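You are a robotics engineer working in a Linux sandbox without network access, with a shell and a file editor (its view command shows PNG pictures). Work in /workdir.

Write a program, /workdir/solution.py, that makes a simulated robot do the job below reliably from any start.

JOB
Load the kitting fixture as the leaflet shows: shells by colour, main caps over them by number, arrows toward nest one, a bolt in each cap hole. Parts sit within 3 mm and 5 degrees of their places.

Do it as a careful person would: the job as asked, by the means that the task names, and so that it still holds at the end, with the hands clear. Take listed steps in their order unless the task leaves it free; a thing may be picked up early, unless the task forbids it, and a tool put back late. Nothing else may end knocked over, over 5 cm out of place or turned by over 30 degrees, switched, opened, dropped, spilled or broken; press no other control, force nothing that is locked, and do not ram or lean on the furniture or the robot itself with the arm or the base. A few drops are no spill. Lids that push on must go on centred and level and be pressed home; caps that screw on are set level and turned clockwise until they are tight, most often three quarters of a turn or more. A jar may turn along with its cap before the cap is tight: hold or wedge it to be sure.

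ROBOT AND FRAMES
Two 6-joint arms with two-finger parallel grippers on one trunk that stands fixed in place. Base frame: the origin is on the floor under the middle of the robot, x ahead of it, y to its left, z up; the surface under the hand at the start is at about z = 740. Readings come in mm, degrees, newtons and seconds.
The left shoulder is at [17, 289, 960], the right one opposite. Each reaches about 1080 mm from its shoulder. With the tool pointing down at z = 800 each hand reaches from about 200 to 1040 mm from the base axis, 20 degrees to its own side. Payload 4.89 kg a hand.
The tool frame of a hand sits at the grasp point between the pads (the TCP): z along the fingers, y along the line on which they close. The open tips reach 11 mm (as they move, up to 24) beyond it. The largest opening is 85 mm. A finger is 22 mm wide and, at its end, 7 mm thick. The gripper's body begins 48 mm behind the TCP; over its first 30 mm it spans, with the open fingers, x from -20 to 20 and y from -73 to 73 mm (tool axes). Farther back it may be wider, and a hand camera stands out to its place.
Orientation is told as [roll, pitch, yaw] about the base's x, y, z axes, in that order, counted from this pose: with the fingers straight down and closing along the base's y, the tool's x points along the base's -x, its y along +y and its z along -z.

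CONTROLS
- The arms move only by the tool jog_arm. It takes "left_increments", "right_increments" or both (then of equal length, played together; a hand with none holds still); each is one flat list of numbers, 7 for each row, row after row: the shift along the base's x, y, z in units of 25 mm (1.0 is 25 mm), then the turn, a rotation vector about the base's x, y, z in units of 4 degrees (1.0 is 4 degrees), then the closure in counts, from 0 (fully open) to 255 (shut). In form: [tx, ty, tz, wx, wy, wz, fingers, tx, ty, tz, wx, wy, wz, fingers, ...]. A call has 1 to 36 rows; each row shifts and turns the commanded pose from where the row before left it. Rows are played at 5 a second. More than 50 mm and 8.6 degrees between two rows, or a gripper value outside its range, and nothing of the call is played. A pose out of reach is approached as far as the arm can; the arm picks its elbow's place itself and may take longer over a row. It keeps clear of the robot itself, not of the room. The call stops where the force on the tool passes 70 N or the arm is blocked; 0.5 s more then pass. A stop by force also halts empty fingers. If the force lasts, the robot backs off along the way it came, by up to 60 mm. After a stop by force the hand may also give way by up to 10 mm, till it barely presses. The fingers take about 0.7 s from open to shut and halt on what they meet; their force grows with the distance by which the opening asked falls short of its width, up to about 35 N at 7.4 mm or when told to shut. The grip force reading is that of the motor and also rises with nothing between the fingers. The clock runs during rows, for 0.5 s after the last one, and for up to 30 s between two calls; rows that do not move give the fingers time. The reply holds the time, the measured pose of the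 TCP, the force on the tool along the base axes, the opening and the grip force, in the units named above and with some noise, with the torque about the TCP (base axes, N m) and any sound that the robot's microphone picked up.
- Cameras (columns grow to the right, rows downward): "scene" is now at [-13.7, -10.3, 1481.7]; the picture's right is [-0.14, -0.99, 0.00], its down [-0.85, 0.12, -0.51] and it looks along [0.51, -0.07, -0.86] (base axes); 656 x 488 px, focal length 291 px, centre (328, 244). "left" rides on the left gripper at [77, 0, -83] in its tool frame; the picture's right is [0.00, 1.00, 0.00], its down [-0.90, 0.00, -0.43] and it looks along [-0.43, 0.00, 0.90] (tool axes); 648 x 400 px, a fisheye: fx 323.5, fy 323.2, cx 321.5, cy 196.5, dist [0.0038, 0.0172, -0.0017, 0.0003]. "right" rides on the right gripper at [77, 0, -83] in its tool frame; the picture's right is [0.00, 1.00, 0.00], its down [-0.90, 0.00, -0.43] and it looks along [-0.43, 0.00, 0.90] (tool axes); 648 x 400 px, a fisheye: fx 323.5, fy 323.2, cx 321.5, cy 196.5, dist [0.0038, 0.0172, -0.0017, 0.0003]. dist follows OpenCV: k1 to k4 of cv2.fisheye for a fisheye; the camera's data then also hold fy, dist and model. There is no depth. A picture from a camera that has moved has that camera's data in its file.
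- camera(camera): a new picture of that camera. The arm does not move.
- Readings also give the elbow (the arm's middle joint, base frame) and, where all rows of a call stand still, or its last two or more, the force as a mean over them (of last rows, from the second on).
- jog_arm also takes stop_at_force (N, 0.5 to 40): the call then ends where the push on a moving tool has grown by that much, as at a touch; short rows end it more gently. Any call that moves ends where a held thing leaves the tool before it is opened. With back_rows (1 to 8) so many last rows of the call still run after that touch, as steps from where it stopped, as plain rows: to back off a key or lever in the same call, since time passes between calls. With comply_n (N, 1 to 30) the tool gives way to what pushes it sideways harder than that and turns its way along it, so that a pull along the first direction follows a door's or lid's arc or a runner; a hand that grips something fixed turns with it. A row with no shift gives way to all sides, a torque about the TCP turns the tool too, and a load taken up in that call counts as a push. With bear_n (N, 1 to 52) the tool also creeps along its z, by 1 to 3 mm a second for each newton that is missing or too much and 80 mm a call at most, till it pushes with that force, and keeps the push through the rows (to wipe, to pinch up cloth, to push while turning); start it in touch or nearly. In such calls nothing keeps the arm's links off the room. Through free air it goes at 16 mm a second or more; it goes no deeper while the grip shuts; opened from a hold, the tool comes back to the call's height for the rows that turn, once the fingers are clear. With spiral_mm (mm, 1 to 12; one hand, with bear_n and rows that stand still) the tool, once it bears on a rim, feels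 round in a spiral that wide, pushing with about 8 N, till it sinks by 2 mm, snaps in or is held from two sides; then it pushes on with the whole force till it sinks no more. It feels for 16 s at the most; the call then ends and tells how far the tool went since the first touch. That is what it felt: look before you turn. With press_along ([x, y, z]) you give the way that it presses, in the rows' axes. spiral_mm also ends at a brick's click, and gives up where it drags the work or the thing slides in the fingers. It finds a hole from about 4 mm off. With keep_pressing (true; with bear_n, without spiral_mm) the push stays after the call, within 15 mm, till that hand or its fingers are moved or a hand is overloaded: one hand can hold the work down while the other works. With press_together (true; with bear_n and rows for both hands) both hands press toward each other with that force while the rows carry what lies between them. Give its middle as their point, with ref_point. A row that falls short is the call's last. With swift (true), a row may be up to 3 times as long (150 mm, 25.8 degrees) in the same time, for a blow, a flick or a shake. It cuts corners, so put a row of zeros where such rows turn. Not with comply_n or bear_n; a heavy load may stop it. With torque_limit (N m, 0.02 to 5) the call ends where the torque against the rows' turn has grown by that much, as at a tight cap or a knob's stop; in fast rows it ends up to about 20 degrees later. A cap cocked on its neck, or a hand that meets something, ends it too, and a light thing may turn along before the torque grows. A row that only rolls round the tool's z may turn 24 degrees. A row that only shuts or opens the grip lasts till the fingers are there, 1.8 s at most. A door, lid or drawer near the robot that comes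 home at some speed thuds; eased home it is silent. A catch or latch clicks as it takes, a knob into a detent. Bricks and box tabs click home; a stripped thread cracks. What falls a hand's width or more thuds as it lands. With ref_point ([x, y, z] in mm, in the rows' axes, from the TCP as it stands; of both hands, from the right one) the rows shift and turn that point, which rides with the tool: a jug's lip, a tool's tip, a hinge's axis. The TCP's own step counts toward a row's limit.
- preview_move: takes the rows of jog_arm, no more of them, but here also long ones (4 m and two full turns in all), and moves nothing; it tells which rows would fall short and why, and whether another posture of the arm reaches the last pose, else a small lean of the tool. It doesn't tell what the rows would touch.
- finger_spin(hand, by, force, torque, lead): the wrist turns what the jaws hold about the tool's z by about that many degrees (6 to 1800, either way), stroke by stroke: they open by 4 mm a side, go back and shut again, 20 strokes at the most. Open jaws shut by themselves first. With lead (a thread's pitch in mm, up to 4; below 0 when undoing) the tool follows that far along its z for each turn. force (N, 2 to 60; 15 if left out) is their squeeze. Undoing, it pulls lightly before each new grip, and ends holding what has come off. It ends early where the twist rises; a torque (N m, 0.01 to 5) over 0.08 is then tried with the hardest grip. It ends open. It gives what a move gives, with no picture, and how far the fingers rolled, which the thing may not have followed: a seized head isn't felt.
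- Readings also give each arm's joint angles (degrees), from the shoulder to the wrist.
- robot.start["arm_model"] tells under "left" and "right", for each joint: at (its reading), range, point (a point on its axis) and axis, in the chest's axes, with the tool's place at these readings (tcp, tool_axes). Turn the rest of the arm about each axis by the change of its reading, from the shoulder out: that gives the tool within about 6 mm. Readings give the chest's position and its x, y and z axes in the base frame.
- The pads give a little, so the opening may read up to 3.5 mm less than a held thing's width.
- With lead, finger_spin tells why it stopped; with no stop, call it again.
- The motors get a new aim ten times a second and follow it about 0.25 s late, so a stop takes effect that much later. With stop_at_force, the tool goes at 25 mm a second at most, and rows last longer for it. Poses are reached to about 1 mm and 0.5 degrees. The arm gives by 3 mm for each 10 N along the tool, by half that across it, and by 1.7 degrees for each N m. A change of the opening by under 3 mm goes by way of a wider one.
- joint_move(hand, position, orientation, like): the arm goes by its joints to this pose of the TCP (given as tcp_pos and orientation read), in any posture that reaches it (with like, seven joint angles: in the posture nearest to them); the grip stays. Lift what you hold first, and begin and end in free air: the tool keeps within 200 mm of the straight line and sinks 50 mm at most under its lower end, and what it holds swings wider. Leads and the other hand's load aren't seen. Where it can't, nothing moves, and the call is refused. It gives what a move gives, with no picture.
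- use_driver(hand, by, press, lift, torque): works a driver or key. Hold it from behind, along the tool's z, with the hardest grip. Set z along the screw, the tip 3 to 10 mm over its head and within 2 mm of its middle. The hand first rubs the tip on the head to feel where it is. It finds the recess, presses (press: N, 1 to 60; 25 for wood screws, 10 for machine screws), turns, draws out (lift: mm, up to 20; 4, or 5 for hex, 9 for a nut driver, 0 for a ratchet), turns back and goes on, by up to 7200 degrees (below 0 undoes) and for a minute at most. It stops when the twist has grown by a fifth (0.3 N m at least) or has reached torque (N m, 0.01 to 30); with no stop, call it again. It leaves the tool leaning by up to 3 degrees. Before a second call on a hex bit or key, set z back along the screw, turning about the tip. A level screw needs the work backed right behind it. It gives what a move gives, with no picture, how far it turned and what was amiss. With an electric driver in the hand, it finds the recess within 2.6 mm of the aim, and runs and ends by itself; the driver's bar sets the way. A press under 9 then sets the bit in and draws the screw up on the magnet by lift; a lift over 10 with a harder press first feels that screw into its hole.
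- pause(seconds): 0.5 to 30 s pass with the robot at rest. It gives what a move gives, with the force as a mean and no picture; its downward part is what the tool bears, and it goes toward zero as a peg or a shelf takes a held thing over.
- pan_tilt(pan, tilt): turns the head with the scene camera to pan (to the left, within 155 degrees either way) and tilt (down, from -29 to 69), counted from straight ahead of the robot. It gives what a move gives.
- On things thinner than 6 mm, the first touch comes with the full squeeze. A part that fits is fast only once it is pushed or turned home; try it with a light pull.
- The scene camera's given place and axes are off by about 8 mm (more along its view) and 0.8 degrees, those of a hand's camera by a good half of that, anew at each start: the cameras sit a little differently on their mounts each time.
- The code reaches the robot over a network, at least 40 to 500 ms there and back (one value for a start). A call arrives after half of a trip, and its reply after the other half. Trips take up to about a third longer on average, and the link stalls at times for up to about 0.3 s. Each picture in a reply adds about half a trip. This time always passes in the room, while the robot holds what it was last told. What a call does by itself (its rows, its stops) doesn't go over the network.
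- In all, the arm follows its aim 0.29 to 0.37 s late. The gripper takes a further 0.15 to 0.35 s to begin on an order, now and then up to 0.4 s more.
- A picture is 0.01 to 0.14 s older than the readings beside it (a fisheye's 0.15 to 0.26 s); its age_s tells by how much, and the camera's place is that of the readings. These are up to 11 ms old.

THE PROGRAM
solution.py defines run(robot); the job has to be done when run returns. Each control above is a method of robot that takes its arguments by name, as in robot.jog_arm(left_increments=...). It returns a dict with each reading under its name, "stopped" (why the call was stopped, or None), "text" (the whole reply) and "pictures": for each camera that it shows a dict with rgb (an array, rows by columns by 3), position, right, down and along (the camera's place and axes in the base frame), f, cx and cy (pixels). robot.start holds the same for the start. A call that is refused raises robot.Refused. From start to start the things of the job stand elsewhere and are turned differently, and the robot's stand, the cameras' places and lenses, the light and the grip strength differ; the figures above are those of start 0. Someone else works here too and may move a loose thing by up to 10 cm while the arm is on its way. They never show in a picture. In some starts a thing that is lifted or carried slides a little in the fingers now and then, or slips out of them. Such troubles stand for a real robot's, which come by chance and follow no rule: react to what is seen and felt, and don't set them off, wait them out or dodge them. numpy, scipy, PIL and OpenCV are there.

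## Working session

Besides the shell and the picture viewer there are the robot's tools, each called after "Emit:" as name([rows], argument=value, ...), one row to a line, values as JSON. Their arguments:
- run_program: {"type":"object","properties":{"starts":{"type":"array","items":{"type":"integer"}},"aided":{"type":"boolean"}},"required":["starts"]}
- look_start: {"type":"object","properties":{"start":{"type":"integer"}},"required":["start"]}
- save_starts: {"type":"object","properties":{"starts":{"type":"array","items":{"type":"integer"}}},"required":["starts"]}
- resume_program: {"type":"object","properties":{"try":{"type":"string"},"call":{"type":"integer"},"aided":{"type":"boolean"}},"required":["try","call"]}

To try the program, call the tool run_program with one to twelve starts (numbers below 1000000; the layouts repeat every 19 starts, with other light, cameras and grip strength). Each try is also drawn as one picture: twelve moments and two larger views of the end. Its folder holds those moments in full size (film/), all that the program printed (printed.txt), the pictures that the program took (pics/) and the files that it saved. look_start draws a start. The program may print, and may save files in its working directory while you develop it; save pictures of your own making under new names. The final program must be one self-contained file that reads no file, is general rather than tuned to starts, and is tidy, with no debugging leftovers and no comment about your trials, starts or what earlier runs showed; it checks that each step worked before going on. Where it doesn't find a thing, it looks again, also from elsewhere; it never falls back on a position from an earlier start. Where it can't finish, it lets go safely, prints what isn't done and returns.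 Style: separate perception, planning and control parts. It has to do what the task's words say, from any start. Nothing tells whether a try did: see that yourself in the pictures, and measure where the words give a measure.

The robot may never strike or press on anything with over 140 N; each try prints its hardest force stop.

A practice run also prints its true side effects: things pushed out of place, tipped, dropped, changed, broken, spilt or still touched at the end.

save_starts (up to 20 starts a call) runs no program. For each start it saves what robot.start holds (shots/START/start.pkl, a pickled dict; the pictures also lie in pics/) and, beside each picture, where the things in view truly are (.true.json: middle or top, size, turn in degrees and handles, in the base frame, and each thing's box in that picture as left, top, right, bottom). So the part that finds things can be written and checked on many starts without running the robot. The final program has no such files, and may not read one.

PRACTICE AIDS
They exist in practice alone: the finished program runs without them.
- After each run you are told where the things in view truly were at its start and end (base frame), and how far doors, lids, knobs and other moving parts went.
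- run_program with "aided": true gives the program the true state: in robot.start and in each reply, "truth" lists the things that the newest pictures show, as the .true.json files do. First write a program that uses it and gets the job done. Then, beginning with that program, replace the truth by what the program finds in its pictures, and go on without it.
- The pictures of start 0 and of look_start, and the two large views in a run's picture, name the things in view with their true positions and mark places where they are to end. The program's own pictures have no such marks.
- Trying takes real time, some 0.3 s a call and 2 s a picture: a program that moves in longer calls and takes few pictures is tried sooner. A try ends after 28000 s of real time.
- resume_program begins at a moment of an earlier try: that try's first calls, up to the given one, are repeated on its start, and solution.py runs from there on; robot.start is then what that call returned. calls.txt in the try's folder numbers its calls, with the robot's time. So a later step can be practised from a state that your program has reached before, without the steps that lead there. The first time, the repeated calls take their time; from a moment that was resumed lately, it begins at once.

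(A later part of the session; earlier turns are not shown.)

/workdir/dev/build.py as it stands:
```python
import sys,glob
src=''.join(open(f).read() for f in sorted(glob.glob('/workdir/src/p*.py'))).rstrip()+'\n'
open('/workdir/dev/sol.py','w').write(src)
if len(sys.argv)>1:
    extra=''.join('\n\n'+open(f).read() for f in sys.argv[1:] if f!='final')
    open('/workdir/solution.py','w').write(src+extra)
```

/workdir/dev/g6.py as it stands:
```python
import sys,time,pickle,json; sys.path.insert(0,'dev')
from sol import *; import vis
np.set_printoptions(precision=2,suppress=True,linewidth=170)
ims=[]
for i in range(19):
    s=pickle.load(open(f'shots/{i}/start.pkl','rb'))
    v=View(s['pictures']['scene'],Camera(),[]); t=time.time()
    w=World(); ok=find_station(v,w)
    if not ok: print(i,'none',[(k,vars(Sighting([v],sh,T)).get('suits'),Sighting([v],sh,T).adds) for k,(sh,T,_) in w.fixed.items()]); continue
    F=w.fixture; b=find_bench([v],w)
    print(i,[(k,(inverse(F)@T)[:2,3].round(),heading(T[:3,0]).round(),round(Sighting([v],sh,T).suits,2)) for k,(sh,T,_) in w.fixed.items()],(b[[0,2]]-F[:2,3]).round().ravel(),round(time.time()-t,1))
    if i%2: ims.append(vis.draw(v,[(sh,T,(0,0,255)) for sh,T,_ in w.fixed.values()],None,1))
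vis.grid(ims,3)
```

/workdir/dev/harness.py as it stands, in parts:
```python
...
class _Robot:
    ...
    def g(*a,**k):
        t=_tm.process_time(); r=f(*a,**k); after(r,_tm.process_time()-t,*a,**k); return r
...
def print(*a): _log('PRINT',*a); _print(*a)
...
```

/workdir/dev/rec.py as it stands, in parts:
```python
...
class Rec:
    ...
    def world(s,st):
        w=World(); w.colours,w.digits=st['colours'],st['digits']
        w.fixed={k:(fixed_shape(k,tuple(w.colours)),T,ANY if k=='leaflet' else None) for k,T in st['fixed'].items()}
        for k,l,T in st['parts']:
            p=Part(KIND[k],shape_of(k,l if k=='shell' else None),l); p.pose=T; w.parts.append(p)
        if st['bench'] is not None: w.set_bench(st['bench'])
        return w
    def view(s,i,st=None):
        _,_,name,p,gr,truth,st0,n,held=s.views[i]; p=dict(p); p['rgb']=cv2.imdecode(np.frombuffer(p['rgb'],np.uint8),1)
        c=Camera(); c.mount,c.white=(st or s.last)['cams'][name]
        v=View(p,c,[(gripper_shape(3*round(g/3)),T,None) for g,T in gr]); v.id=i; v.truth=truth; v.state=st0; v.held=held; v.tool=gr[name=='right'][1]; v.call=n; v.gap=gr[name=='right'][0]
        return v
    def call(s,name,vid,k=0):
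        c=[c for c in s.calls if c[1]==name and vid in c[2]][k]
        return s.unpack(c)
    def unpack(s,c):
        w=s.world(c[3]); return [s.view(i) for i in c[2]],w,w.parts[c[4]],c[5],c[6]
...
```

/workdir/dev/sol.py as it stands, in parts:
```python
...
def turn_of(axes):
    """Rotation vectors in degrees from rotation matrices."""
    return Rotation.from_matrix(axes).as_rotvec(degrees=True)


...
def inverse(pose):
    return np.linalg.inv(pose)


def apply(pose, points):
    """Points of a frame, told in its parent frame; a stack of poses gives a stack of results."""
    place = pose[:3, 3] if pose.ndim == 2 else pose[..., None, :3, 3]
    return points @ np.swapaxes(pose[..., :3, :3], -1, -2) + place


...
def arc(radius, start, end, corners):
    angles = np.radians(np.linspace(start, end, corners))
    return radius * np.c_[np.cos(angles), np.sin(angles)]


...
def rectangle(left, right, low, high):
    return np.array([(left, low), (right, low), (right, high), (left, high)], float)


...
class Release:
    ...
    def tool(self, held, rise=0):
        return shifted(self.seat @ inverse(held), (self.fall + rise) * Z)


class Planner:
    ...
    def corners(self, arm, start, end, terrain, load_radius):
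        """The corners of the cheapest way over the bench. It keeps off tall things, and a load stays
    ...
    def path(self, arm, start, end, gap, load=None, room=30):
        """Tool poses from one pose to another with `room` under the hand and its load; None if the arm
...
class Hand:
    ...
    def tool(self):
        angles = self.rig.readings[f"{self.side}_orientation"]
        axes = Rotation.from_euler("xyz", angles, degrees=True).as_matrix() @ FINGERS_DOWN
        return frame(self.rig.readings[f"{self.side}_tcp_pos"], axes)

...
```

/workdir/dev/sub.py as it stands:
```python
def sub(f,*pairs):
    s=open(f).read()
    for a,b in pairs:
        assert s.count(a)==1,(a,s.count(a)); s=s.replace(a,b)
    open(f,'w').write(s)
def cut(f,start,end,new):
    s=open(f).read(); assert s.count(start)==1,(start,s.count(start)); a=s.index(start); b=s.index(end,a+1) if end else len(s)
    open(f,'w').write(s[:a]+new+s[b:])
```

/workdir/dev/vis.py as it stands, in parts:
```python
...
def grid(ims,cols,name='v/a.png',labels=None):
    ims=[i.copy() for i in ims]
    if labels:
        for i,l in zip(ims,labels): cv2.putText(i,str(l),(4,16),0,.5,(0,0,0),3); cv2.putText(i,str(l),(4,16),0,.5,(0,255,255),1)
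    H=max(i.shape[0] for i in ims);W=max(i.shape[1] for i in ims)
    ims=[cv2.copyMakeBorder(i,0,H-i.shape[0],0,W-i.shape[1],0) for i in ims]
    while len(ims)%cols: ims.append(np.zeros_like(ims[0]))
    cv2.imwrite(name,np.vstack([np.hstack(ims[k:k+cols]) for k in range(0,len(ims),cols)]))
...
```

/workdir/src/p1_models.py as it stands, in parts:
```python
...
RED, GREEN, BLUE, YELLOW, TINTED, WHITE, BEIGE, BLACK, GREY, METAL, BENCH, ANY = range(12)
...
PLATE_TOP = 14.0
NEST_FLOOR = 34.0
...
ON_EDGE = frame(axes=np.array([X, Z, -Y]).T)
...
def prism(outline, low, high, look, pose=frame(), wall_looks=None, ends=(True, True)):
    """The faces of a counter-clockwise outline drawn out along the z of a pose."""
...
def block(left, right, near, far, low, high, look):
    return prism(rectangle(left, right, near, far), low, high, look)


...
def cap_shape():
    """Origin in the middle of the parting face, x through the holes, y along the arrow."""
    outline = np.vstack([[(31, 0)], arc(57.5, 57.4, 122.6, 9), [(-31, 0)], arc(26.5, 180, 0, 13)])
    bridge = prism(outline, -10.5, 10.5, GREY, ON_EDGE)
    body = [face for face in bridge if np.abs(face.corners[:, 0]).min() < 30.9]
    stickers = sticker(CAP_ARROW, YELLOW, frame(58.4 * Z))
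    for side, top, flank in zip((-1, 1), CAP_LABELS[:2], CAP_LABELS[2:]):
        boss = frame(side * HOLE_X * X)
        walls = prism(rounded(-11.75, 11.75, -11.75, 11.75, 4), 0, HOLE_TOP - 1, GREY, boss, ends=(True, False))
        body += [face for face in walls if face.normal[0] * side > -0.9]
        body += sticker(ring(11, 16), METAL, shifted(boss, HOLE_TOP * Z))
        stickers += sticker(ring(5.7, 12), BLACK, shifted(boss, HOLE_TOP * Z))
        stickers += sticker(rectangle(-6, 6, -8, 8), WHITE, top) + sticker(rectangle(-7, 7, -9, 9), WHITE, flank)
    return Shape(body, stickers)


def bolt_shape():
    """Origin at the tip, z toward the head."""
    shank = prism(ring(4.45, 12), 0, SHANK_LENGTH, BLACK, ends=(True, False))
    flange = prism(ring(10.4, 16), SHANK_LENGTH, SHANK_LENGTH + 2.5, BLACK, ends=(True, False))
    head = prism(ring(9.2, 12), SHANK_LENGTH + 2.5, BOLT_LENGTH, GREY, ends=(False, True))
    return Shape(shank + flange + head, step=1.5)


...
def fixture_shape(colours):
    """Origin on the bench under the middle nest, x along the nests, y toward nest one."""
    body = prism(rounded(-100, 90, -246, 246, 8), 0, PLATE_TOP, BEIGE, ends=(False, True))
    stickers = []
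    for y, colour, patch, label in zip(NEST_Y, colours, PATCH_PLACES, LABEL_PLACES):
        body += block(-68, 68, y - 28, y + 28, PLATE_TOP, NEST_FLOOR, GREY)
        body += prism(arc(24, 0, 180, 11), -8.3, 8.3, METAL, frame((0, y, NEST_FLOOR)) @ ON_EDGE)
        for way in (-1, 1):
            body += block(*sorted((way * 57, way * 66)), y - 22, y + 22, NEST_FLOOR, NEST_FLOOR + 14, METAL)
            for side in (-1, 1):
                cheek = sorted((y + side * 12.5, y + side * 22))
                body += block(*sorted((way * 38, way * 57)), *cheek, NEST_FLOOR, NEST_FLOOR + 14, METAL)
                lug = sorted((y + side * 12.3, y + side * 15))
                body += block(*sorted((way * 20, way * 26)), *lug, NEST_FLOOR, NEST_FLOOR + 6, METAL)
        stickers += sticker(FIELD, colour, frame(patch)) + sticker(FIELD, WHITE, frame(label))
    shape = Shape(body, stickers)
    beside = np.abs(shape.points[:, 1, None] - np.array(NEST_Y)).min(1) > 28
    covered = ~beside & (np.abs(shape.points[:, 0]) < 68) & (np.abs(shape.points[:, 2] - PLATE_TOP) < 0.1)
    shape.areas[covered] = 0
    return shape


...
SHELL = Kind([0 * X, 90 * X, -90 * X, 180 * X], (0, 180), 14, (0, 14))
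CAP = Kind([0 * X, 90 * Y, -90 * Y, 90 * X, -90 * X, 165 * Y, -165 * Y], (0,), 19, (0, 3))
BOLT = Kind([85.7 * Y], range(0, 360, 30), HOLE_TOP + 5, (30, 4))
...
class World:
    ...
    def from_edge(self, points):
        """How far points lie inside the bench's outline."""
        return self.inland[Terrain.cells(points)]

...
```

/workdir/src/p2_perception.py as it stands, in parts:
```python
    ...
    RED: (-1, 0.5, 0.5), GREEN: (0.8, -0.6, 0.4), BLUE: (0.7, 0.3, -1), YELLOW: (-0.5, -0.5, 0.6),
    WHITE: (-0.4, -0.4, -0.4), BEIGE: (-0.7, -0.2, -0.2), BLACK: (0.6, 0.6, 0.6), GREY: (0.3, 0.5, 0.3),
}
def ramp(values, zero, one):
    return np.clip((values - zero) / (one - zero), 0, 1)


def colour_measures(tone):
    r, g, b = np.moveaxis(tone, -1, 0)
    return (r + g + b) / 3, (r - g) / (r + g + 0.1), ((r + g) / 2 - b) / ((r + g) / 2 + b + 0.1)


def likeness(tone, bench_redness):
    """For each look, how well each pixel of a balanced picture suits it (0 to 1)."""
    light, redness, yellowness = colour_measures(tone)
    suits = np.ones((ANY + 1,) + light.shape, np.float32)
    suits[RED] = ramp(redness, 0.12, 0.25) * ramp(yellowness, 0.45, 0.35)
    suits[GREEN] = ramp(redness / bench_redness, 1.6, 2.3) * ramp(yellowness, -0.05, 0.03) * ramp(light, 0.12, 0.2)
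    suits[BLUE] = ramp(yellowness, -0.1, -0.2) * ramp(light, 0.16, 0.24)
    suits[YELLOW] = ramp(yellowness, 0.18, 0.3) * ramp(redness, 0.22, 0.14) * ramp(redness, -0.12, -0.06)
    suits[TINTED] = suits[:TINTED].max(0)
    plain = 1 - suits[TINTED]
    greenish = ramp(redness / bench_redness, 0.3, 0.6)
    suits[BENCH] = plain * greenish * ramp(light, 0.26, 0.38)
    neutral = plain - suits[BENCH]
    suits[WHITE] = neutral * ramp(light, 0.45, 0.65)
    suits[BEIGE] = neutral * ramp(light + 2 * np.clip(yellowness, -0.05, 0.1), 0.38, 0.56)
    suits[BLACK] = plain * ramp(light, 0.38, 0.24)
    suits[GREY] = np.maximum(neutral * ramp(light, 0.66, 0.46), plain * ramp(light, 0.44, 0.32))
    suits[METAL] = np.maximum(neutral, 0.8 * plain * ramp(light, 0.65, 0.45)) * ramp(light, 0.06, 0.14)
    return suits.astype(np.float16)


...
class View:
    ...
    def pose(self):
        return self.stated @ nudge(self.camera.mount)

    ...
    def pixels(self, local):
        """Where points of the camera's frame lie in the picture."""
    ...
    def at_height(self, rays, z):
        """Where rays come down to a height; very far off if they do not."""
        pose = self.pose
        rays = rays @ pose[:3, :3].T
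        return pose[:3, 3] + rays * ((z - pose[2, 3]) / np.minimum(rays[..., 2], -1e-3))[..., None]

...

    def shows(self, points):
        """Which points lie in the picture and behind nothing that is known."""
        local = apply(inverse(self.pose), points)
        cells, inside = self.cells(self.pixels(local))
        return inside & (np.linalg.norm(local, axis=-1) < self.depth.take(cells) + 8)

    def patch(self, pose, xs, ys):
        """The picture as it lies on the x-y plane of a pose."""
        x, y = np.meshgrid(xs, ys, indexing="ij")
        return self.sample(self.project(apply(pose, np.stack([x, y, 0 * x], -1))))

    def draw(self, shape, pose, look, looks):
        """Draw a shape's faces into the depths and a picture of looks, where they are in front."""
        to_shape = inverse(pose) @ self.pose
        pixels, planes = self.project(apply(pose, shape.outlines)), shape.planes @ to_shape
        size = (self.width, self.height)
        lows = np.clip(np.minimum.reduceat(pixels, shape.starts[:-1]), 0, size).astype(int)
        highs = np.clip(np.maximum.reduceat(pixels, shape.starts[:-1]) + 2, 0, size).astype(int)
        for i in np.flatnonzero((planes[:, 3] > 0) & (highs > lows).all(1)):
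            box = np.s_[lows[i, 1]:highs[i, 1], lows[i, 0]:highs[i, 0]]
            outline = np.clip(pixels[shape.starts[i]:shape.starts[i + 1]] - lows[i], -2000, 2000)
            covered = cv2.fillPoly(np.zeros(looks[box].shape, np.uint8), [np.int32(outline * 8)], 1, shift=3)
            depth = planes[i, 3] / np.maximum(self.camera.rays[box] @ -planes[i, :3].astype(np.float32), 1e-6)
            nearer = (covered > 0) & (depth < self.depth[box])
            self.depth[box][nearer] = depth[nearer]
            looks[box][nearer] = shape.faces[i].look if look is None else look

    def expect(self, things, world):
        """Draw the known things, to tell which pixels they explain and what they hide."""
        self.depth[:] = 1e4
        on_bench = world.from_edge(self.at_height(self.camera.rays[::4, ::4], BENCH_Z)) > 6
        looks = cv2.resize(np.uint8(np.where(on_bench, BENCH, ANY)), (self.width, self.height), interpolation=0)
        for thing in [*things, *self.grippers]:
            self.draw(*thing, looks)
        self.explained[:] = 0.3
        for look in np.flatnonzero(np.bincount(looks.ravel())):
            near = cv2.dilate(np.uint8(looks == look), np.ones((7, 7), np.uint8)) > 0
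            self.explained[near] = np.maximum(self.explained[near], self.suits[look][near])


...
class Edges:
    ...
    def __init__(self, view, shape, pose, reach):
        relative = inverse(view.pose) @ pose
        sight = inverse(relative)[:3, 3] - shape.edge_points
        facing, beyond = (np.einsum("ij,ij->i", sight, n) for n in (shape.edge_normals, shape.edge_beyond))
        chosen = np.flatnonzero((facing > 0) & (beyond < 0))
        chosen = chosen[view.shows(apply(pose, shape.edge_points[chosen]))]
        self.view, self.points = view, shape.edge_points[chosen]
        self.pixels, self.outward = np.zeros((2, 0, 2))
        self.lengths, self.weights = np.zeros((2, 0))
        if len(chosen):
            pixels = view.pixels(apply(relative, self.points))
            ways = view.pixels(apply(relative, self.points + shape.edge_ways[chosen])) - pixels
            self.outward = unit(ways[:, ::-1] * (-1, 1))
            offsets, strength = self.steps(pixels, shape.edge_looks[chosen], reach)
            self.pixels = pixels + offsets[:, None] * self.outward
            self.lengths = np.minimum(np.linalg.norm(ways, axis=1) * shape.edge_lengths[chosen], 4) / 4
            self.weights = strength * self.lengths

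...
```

View /workdir/v/a.png

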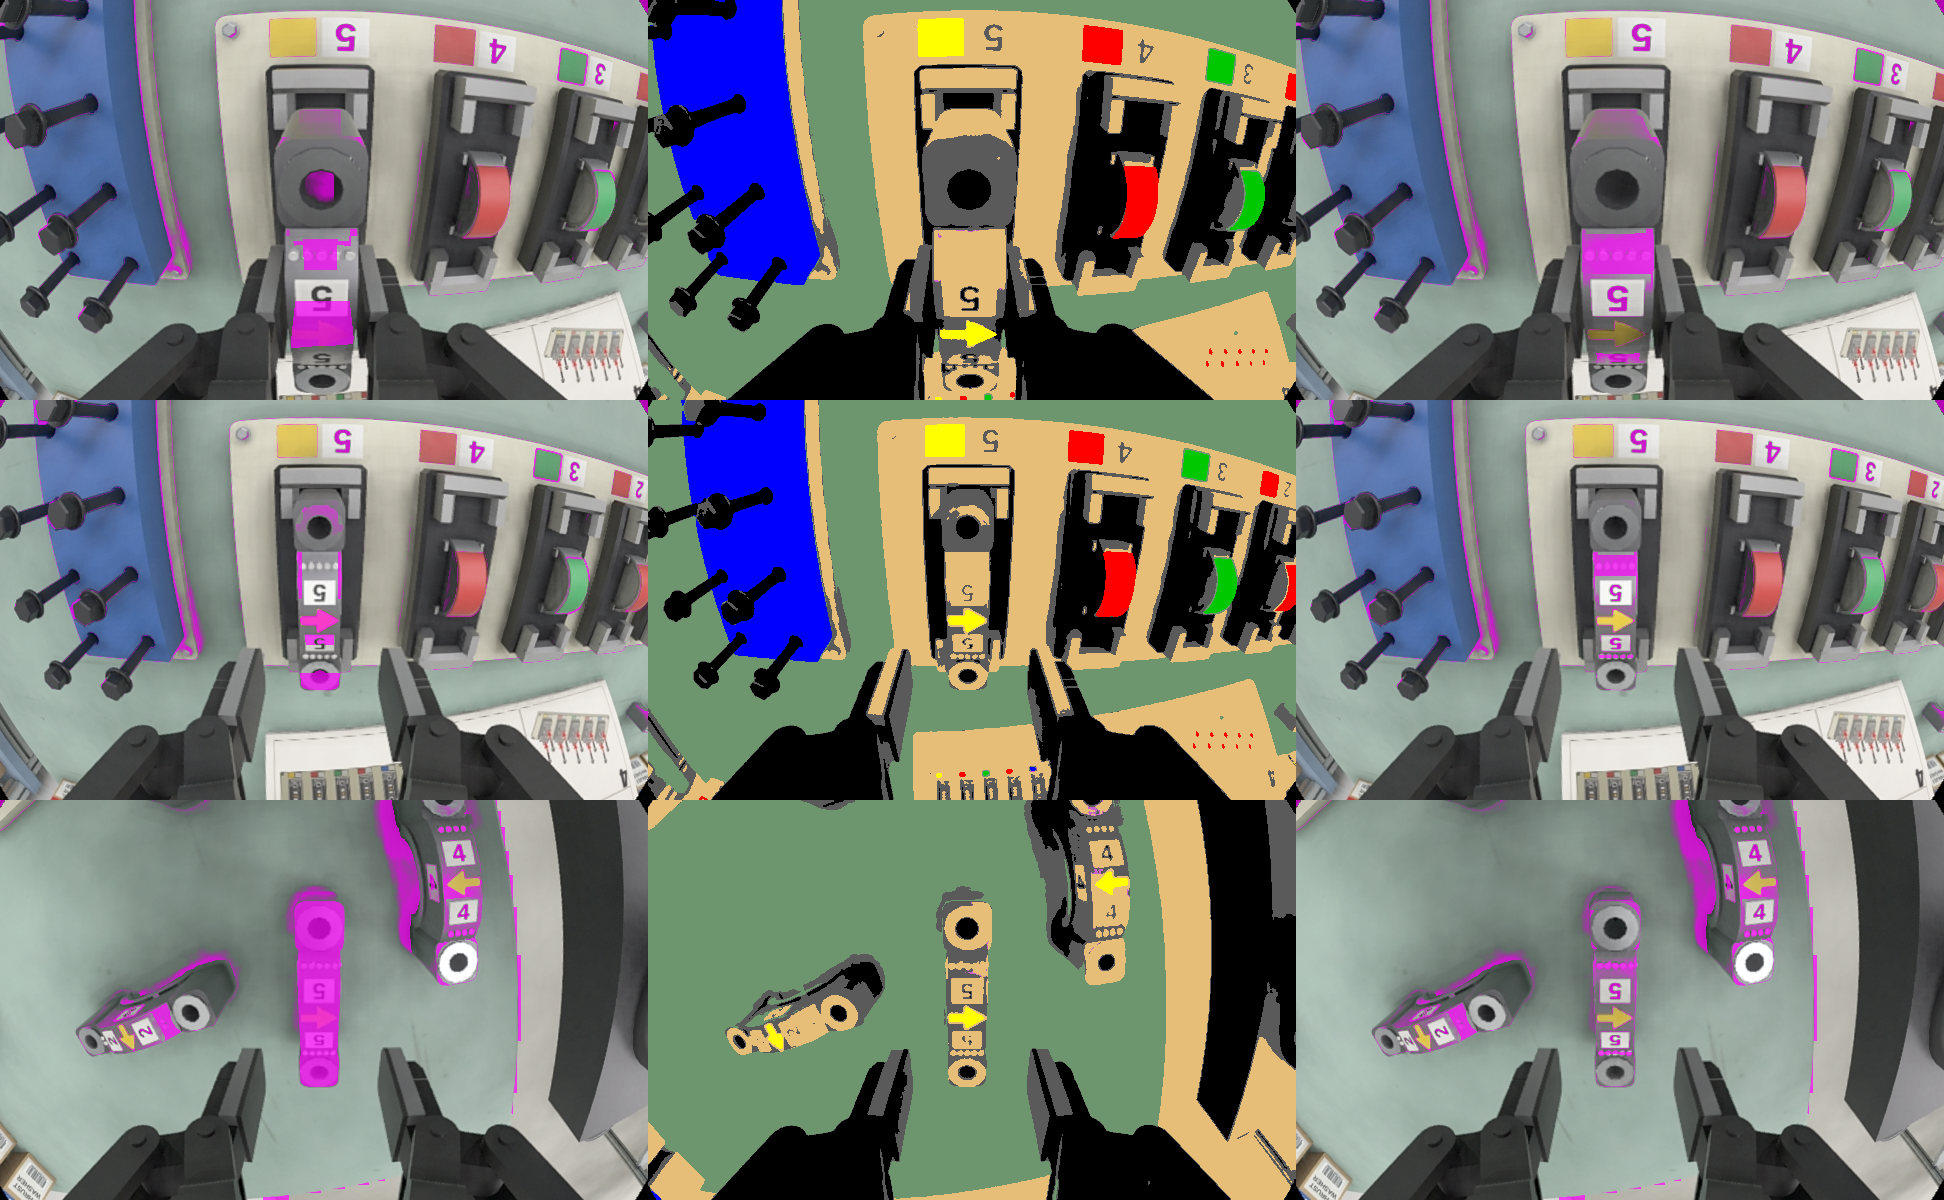

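```bash
cd /workdir && cat > dev/h2.py <<'E'
from rec import *
import collections
D=collections.defaultdict(list)
def tag(shape,kind):
    out=[]
    for f in shape.faces:
        n=f.normal; c=f.corners.mean(0); l=['R','G','B','Y','T','white','beige','black','grey','metal','bench','any'][f.look]
        o='top' if n[2]>.3 else 'under' if n[2]<-.3 else 'side'
        if kind=='cap' and l=='grey' and o=='top': o='crown' if abs(c[0])<31 else 'bosstop'
        out.append(f'{kind} {l} {o}')
    return out
for n in sys.argv[1:]:
  r=Rec(n)
  for i in list(r.views)[1:60]:
    v=r.view(i); w=r.world(v.state if i>19 else r.views[20][6])
    names=['bench']; ids=np.zeros((v.height,v.width),np.int32)
    items=[(s,T,k) for k,(s,T,_) in w.fixed.items()]+[(p.shape,p.pose,{SHELL:'shell',CAP:'cap',BOLT:'bolt'}[p.kind]) for p in w.parts if p.pose is not None]+[(g[0],g[1],'grip') for g in v.grippers]
    if v.held: p=w.parts[v.held[0]]; items.append((p.shape,v.tool@v.held[1],{SHELL:'shell',CAP:'cap',BOLT:'bolt'}[p.kind]))
    for s,T,k in items:
        old=[f.look for f in s.faces]
        for f,t in zip(s.faces,tag(s,k)):
            if t not in names: names.append(t)
            f.look=names.index(t)
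        v.draw(s,T,None,ids)
        for f,o in zip(s.faces,old): f.look=o
    L,Rn,Yn=colour_measures(cv2.GaussianBlur(v.tone,(0,0),.7))
    ids[(ids==0)&(w.from_edge(v.at_height(v.camera.rays,740))<30)]=-1
    for j,t in enumerate(names):
        m=cv2.erode(np.uint8(ids==j),np.ones((4,4),np.uint8))>0
        if m.sum()>20:
            k=np.random.choice(m.sum(),60); D[t].append(np.c_[L[m][k],Rn[m][k],Yn[m][k]])
for t in sorted(D):
    if 'grip' in t: continue
    a=np.vstack(D[t]); print('%-22s'%t,len(D[t]),'L',np.percentile(a[:,0],(2,10,50,90,98)),'R',np.percentile(a[:,1],(3,50,97)),'Y',np.percentile(a[:,2],(3,50,97)))
E
python dev/h2.py 011_start0 011_start3 011_start5
```

```text
bench                  177 L [0.41 0.53 0.68 0.76 0.82] R [-0.08 -0.08 -0.06] Y [-0.01 -0.01  0.  ]
bolt black side        71 L [0.07 0.1  0.13 0.18 0.25] R [-0.14 -0.04 -0.  ] Y [-0.28 -0.11 -0.02]
bolt grey side         48 L [0.08 0.1  0.14 0.19 0.34] R [-0.07 -0.02  0.01] Y [-0.1  -0.03  0.01]
bolt grey top          38 L [0.2  0.22 0.27 0.43 0.64] R [-0.09 -0.02  0.01] Y [-0.18 -0.02  0.  ]
cap Y top              51 L [0.35 0.59 0.73 0.83 0.9 ] R [0.05 0.07 0.08] Y [0.21 0.44 0.59]
cap grey crown         97 L [0.31 0.38 0.51 0.68 0.81] R [-0.03 -0.    0.01] Y [-0.02 -0.01 -0.  ]
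cap grey side          142 L [0.04 0.24 0.31 0.38 0.47] R [-0.08 -0.05 -0.01] Y [-0.02 -0.01  0.01]
cap grey under         9 L [0.19 0.21 0.33 0.43 0.53] R [-0.12 -0.09 -0.04] Y [-0.02 -0.01  0.01]
cap metal top          68 L [0.31 0.5  0.72 0.96 1.28] R [-0.02 -0.01  0.  ] Y [-0.02 -0.01 -0.  ]
cap white side         75 L [0.31 0.43 0.7  0.94 1.05] R [-0.03 -0.01 -0.  ] Y [-0.    0.01  0.03]
cap white top          80 L [0.35 0.61 0.94 1.12 1.22] R [-0.01 -0.    0.01] Y [-0.01  0.    0.01]
fixture B top          117 L [0.41 0.45 0.53 0.6  0.64] R [-0.24 -0.17 -0.09] Y [-0.39 -0.33 -0.21]
fixture G top          138 L [0.32 0.35 0.43 0.5  0.53] R [-0.39 -0.32 -0.18] Y [0.07 0.09 0.11]
fixture R top          153 L [0.33 0.37 0.44 0.53 0.57] R [0.28 0.44 0.52] Y [0.19 0.29 0.37]
fixture Y top          98 L [0.49 0.57 0.67 0.76 0.8 ] R [0.06 0.08 0.09] Y [0.34 0.51 0.61]
fixture beige side     101 L [0.34 0.45 0.63 0.74 0.83] R [-0.03 -0.01  0.  ] Y [0.04 0.06 0.07]
fixture beige top      174 L [0.44 0.57 0.78 0.96 1.05] R [-0.    0.    0.01] Y [0.04 0.05 0.06]
fixture grey side      170 L [0.12 0.14 0.19 0.31 0.41] R [-0.02  0.    0.06] Y [-0.02  0.04  0.08]
fixture grey top       163 L [0.09 0.13 0.17 0.25 0.47] R [-0.02 -0.    0.02] Y [-0.04 -0.02  0.04]
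fixture metal side     170 L [0.14 0.2  0.38 0.59 0.69] R [-0.03 -0.    0.02] Y [-0.02  0.01  0.04]
fixture metal top      160 L [0.2  0.37 0.66 0.88 1.21] R [-0.01 -0.    0.01] Y [-0.03 -0.01  0.01]
fixture white top      166 L [0.25 0.46 0.94 1.1  1.16] R [-0.    0.    0.01] Y [-0.01  0.    0.02]
leaflet white side     16 L [0.   0.6  0.78 0.99 1.05] R [-0.04  0.01  0.02] Y [0.   0.02 0.04]
leaflet white top      132 L [0.01 0.55 1.04 1.19 1.28] R [-0.01  0.01  0.03] Y [-0.01  0.01  0.08]
rack B side            94 L [0.25 0.29 0.35 0.41 0.46] R [-0.22 -0.19 -0.12] Y [-0.35 -0.32 -0.24]
rack B top             78 L [0.32 0.39 0.47 0.54 0.59] R [-0.23 -0.19 -0.13] Y [-0.37 -0.34 -0.27]
rack beige side        87 L [0.38 0.41 0.48 0.57 0.62] R [-0.02 -0.01 -0.  ] Y [0.05 0.06 0.07]
rack beige top         93 L [0.39 0.48 0.63 0.82 0.94] R [-0.01 -0.    0.01] Y [-0.    0.04  0.05]
shell B top            101 L [0.3  0.47 0.6  0.71 0.76] R [-0.24 -0.19 -0.12] Y [-0.38 -0.34 -0.25]
shell G top            111 L [0.22 0.36 0.49 0.6  0.65] R [-0.42 -0.36 -0.25] Y [0.07 0.09 0.11]
shell R top            131 L [0.23 0.39 0.5  0.62 0.66] R [0.32 0.45 0.5 ] Y [0.2  0.3  0.36]
shell Y top            92 L [0.3  0.56 0.75 0.86 0.91] R [0.06 0.08 0.09] Y [0.35 0.52 0.61]
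shell metal side       157 L [0.27 0.34 0.43 0.55 0.62] R [-0.08 -0.04  0.  ] Y [-0.02 -0.01  0.02]
shell metal top        136 L [0.44 0.48 0.57 0.72 0.9 ] R [-0.08 -0.02  0.13] Y [-0.05 -0.01  0.19]
shell metal under      3 L [0.24 0.25 0.32 0.41 0.41] R [-0.08 -0.07 -0.06] Y [-0.02 -0.01  0.  ]
```

```bash
cd /workdir && python - <<'E'
import sys; sys.path.insert(0,'dev')
from sub import *
sub('src/p1_models.py',
("    bridge = prism(outline, -10.5, 10.5, GREY, ON_EDGE)\n","    bridge = prism(outline, -10.5, 10.5, GREY, ON_EDGE, [METAL if 0 < i < 9 else GREY for i in range(len(outline))])\n"),
("        body += block(-68, 68, y - 28, y + 28, PLATE_TOP, NEST_FLOOR, GREY)","        body += block(-68, 68, y - 28, y + 28, PLATE_TOP, NEST_FLOOR, BLACK)"),
("BOLT_LENGTH, GREY, ends=(False, True))","BOLT_LENGTH, GREY, wall_looks=[BLACK] * 12, ends=(False, True))"),
)
sub('src/p2_perception.py',
("BLACK: (0.6, 0.6, 0.6), GREY: (0.3, 0.5, 0.3),","BLACK: (0.6, 0.6, 0.6),"),
("plain * ramp(light, 0.44, 0.32))\n","plain * ramp(light, 0.46, 0.36)) * ramp(light, 0.12, 0.22)\n"),
("ramp(light, 0.65, 0.45)) * ramp(light, 0.06, 0.14)","ramp(light, 0.65, 0.45)) * ramp(light, 0.1, 0.22)"),
("suits[BLACK] = plain * ramp(light, 0.38, 0.24)","suits[BLACK] = plain * ramp(light, 0.34, 0.22)"),
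)
E
python dev/build.py && cat > dev/h3.py <<'E'
from rec import *
def err(p,T,v):
    m=apply(T,p.shape.middle); k={SHELL:'shell',CAP:'cap',BOLT:'bolt'}[p.kind]
    c=[t for t in v.truth or [] if k in t['name'] and np.linalg.norm(m-t['centre'])<20]
    return m-c[0]['centre'] if c else ''
for n in sys.argv[2:]:
  r=Rec(n)
  for c in r.calls:
    if c[1]=='find_upright': continue
    vs,w,p,a,T=r.unpack(c)
    if sys.argv[1] not in str(p): continue
    s=getattr(S,c[1])(vs[0] if c[1]=='find_in_hand' else vs,w,p,*a)
    print(c[1],c[2],p,s and '%s s%.2f a%.2f e%.2f'%(np.r_[s.pose[:3,3],turn_of(s.pose[:3,:3])].round(1),s.suits,s.adds,s.traced),s and err(p,s.pose,vs[-1]))
E
python dev/h3.py cap 011_start0 011_start5; python dev/g6.py | grep -c none
```

```text
track [19] cap None [355.8 208.  740.2   0.6   0.   -6. ] s0.90 a0.59 e0.75 [-0.22 -0.31 -0.08]
track [20] cap None [470.1 331.7 740.3   0.5   0.   -0.9] s0.89 a0.59 e0.73 [ 0.08  0.39 -0.  ]
track [21] cap None [ 356.6  349.4  740.2    0.     0.  -106.7] s0.85 a0.49 e0.53 
track [22] cap None [273.7 302.3 740.    0.3   0.1 -96.3] s0.87 a0.57 e0.67 [-0.37  0.19 -0.21]
track [23] cap None [ 719.7  252.3  740.    -0.4    0.3 -103. ] s0.89 a0.45 e0.59 [-0.12  0.33 -0.24]
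track [57] cap 5 [357.2 347.9 740.9  -1.1   0.4  73.1] s0.88 a0.57 e0.74 
track [58] cap 5 [356.7 347.9 740.9  -1.    0.4  73.1] s0.82 a0.48 e0.64 
find_fallen [59, 60, 61] cap 5 [329.5 104.9 739.5  -0.1   0.   48.4] s0.87 a0.51 e0.74 
find_fallen [62, 63, 64] cap 5 [329.4 105.1 740.2  -0.1   0.1  48.5] s0.87 a0.49 e0.67 
track [65] cap 5 [329.5 104.  741.   -1.2   0.4  48.5] s0.82 a0.49 e0.75 
track [66] cap 5 [328.7 104.5 740.5  -0.3   0.4  48.5] s0.80 a0.44 e0.56 
find_in_hand [67] cap 5 [ 345.7 -225.9  803.6   -0.1    0.8    4.2] s0.82 a0.18 e0.55 
find_in_hand [68] cap 5 [ 485.3 -285.6  816.6   -0.3    0.1    0.2] s0.85 a0.18 e0.55 
find_in_hand [69] cap 5 [ 487.1 -285.1  866.1    0.    -0.2    0.1] s0.85 a0.14 e0.55 
find_in_hand [70] cap 5 [ 485.5 -286.4  866.5   -0.3    0.3   -0. ] s0.84 a0.15 e0.56 
track [71] cap 5 [ 485.4 -287.4  774.9   -1.1    0.8    0.3] s0.92 a0.20 e0.78 
find_fallen [78, 79, 80] cap 5 None None
find_fallen [81, 82, 83, 84] cap 5 None None
find_fallen [85, 86, 87, 88, 89, 90] cap 5 None None
find_fallen [91, 92, 93, 94, 95, 96, 97, 98, 99, 100, 101, 102] cap 5 None None
track [19] cap None [480.2 274.2 740.4  -0.4   0.2 -88.1] s0.90 a0.53 e0.60 [-0.56  0.28  0.15]
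track [20] cap None [548.4 300.3 740.4  -0.9   1.  -91.7] s0.92 a0.58 e0.67 
track [21] cap None [628.5 335.9 740.2   0.5   0.6  80.9] s0.91 a0.57 e0.72 [-1.13 -0.14 -0.03]
track [22] cap None [389.4 284.9 740.3  -0.3   0.2 -93.9] s0.89 a0.52 e0.64 [-0.45 -0.11  0.03]
track [23] cap None [ 746.8  268.8  740.3   -0.5    0.  -107.1] s0.89 a0.47 e0.68 [-0.98 -0.12  0.01]
track [56] cap 5 [548.4 301.8 740.9   0.1   1.1 -91.8] s0.87 a0.56 e0.68 
track [57] cap 5 [549.4 301.7 740.7   0.7   0.3 -91.7] s0.84 a0.49 e0.48 
find_in_hand [58] cap 5 [ 447.  -165.5  780.3    0.1    0.8   -9.2] s0.81 a0.25 e0.48 
find_in_hand [59] cap 5 [ 585.4 -234.9  816.    -0.1   -0.1    0.2] s0.86 a0.15 e0.49 
track [60] cap 5 [ 584.3 -235.2  775.1    0.     0.8    0.1] s0.91 a0.18 e0.73 
find_fallen [67, 68, 69] cap 5 None None
find_fallen [70, 71, 72, 73] cap 5 [ 585.8 -237.4  774.2    0.1   -4.3 -179.7] s0.86 a0.11 e0.60 
find_fallen [74, 75, 76, 77, 78, 79] cap 5 None None
find_fallen [80, 81, 82, 83, 84, 85, 86, 87, 88, 89, 90, 91] cap 5 None None
0
```

```bash
cd /workdir && cat > dev/h4.py <<'E'
from rec import *
r=Rec('011_start0'); ims=[]
for name,vid in (('find_in_hand',67),('track',58),('track',71),('track',19)):
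    vs,w,p,a,T=r.call(name,vid); v=vs[0]
    s=getattr(S,name)(v if name=='find_in_hand' else vs,w,p,*a)
    ims.append(vis.draw(v,[(p.shape,s.pose,(0,0,255))],(480,1000),3.3 if vid in(67,58) else 4.5))
vis.grid(ims,4)
E
python dev/h4.py
```

```text
(no output)
```

View /workdir/v/a.png

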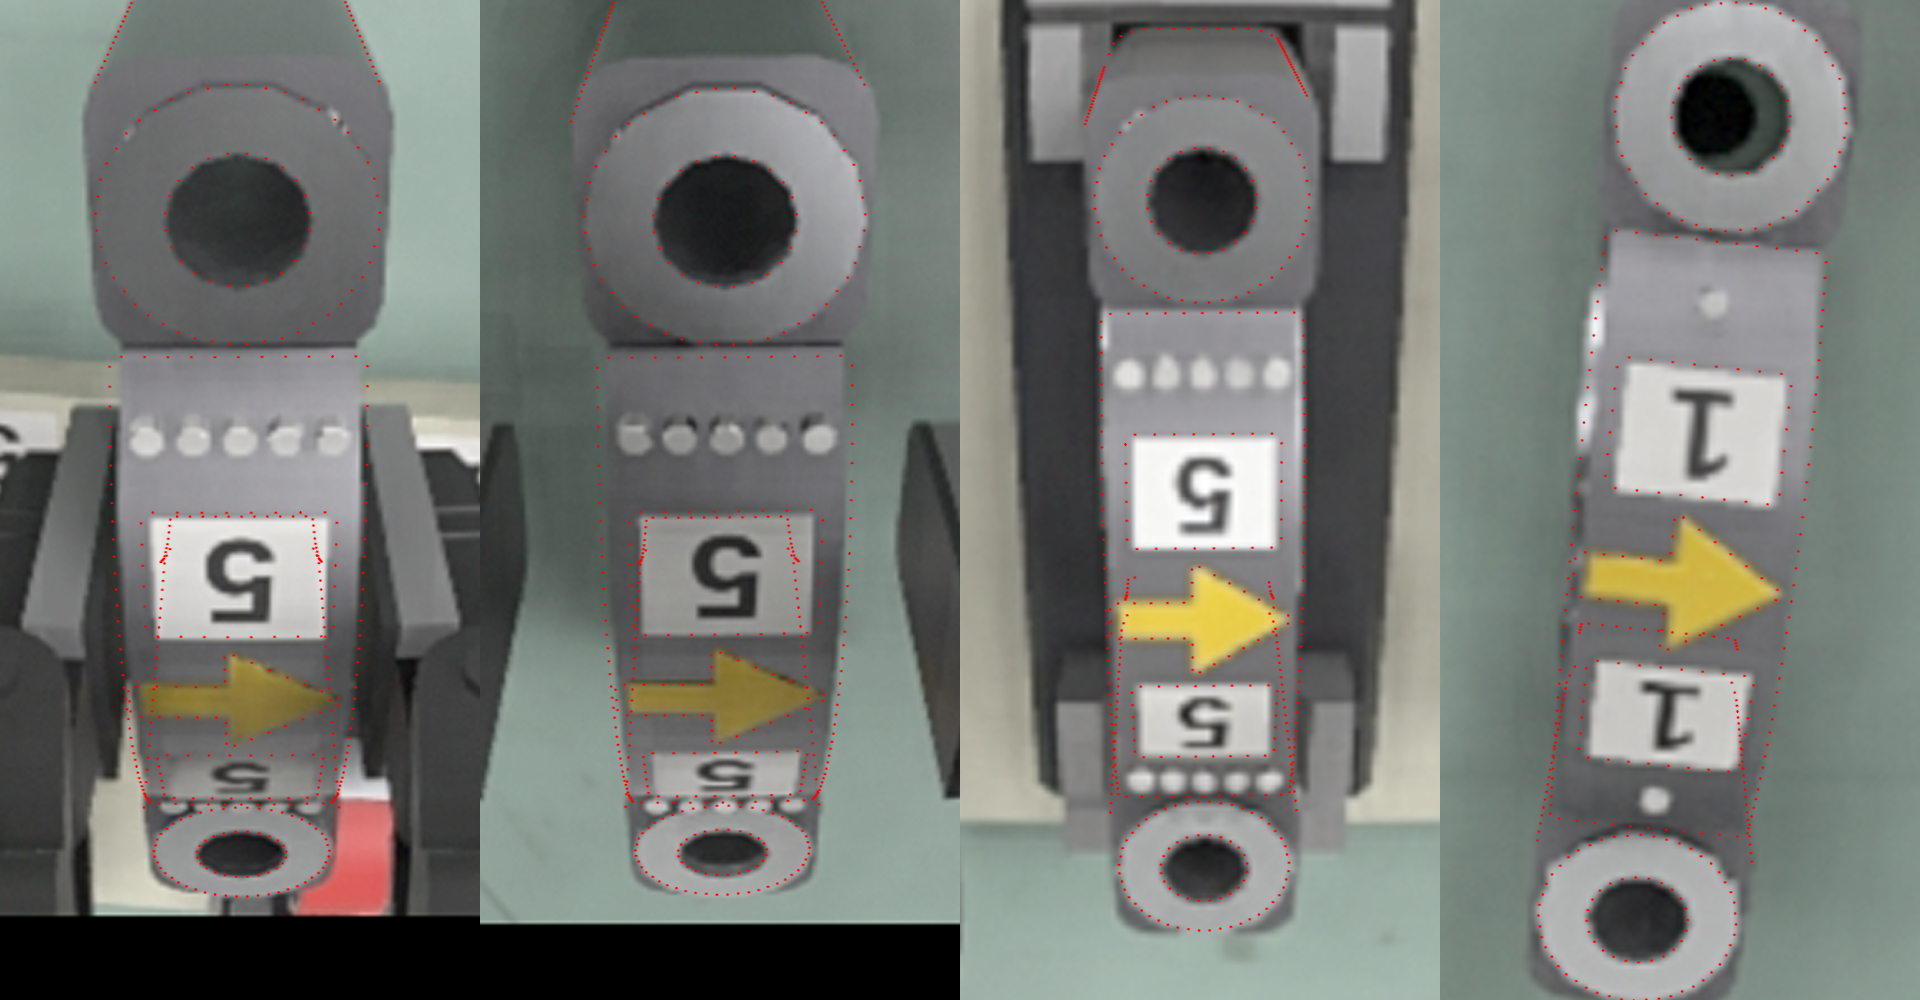

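```bash
cd /workdir && python - <<'E'
import sys; sys.path.insert(0,'dev')
from sub import *
sub('src/p1_models.py',
("[[(31, 0)], arc(57.5, 57.4, 122.6, 9), [(-31, 0)], arc(26.5, 180, 0, 13)]","[[(31.5, 0)], arc(57.9, 57, 123, 9), [(-31.5, 0)], arc(26.5, 180, 0, 13)]"),
("prism(outline, -10.5, 10.5, GREY","prism(outline, -10, 10, GREY"),
("min() < 30.9]","min() < 31]"),
("rectangle(-6, 6, -8, 8), WHITE, top","rectangle(-6, 6, -7.75, 7.75), WHITE, top"),
)
cut('src/p2_perception.py',"    def shows(self, points):","    def patch(self",'''    def shows(self, points):
        """Which points lie in the picture and behind nothing that is known."""
        local = apply(inverse(self.pose), points)
        cells, inside = self.cells(self.pixels(local))
        return inside & (np.linalg.norm(local, axis=-1) < self.depth.take(cells) + 8)

    def hides(self, shape, pose, points):
        """Which of its own points a shape hides."""
        depth = np.full_like(self.depth, 1e4)
        self.draw(shape, pose, ANY, depth, np.zeros(depth.shape, np.uint8))
        local = apply(inverse(self.pose) @ pose, points)
        farthest = cv2.dilate(depth, np.ones((3, 3), np.uint8)).take(self.cells(self.pixels(local))[0])
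        return np.linalg.norm(local, axis=-1) > farthest + 3

''')
sub('src/p2_perception.py',
("    def draw(self, shape, pose, look, looks):","    def draw(self, shape, pose, look, depths, looks):"),
("into the depths and a picture of looks, where","into pictures of depths and looks, where"),
("(depth < self.depth[box])\n            self.depth[box][nearer]","(depth < depths[box])\n            depths[box][nearer]"),
("self.draw(*thing, looks)","self.draw(*thing, self.depth, looks)"),
("""        chosen = chosen[view.shows(apply(pose, shape.edge_points[chosen]))]
""","""        chosen = chosen[view.shows(apply(pose, shape.edge_points[chosen]))]
        if len(chosen):
            chosen = chosen[~view.hides(shape, pose, shape.edge_points[chosen])]
"""))
E
sed -i 's/v.draw(s,T,None,ids)/v.draw(s,T,None,v.depth,ids)/' dev/h2.py
python dev/build.py; python dev/h3.py cap 011_start0 011_start5 | grep -v None$
```

```text
track [19] cap None [355.8 207.4 740.1  -0.2   0.1  -6. ] s0.91 a0.60 e0.84 [-0.18 -0.43  0.09]
track [20] cap None [469.9 331.4 740.4   0.2   0.2  -0.8] s0.90 a0.60 e0.81 [0.01 0.3  0.34]
track [21] cap None [ 356.4  349.5  740.2   -0.2    0.4 -106.7] s0.83 a0.46 e0.59 
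track [22] cap None [273.2 302.1 740.2  -0.4   0.3 -96.3] s0.87 a0.57 e0.81 [-0.54  0.09  0.17]
track [23] cap None [ 719.8  252.4  740.    -0.2    0.4 -103. ] s0.87 a0.44 e0.61 [ 0.01  0.33 -0.01]
track [57] cap 5 [356.5 348.2 741.   -0.3   0.8  73.2] s0.88 a0.57 e0.82 
track [58] cap 5 [356.7 348.2 740.8  -0.9   0.2  73.2] s0.82 a0.48 e0.79 
find_fallen [59, 60, 61] cap 5 [329.4 105.1 739.5   0.1   0.   48.5] s0.87 a0.51 e0.76 
find_fallen [62, 63, 64] cap 5 [329.2 105.3 740.2   0.2   0.2  48.5] s0.86 a0.49 e0.73 
track [65] cap 5 [329.3 104.2 741.1  -1.    0.4  48.5] s0.81 a0.48 e0.81 
track [66] cap 5 [328.6 104.4 740.5  -0.4   0.4  48.6] s0.79 a0.42 e0.72 
find_in_hand [67] cap 5 [ 345.6 -226.   803.6   -0.3    0.9    4.2] s0.83 a0.19 e0.71 
find_in_hand [68] cap 5 [ 485.3 -285.5  816.5    0.1    0.3    0.2] s0.85 a0.17 e0.71 
find_in_hand [69] cap 5 [ 487.3 -285.   866.2   -0.1   -0.5    0.2] s0.86 a0.13 e0.71 
find_in_hand [70] cap 5 [ 485.7 -286.3  866.6   -0.4   -0.     0.2] s0.86 a0.16 e0.71 
track [71] cap 5 [ 485.4 -286.2  775.     0.2    0.8    0.3] s0.92 a0.21 e0.84 
track [19] cap None [480.1 274.2 740.5  -0.4   0.3 -88.1] s0.86 a0.49 e0.66 [-0.64  0.28  0.43]
track [20] cap None [548.7 300.4 740.4  -0.7   0.8 -91.7] s0.89 a0.55 e0.69 
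track [21] cap None [628.7 335.8 740.3   0.3   0.4  80.9] s0.91 a0.57 e0.73 [-1.05 -0.16  0.22]
track [22] cap None [389.2 284.9 740.3  -0.5   0.5 -93.9] s0.88 a0.51 e0.70 [-0.5  -0.1   0.28]
track [23] cap None [ 747.   268.8  740.3   -0.3    0.  -107.1] s0.89 a0.47 e0.70 [-0.9  -0.1   0.24]
track [56] cap 5 [548.9 301.2 740.7  -0.1   0.6 -91.8] s0.89 a0.58 e0.72 
track [57] cap 5 [549.4 301.7 740.7   0.6   0.3 -91.7] s0.83 a0.48 e0.62 
find_in_hand [58] cap 5 [ 447.  -165.6  780.4   -0.4    0.9   -9.1] s0.83 a0.28 e0.63 
find_in_hand [59] cap 5 [ 585.3 -234.7  816.     0.2   -0.2    0.2] s0.87 a0.15 e0.67 
track [60] cap 5 [ 584.3 -235.1  775.2    0.2    0.8    0.1] s0.92 a0.19 e0.79 
find_fallen [70, 71, 72, 73] cap 5 [ 585.7 -234.5  774.3    0.6   -0.     0.2] s0.88 a0.12 e0.72 
```

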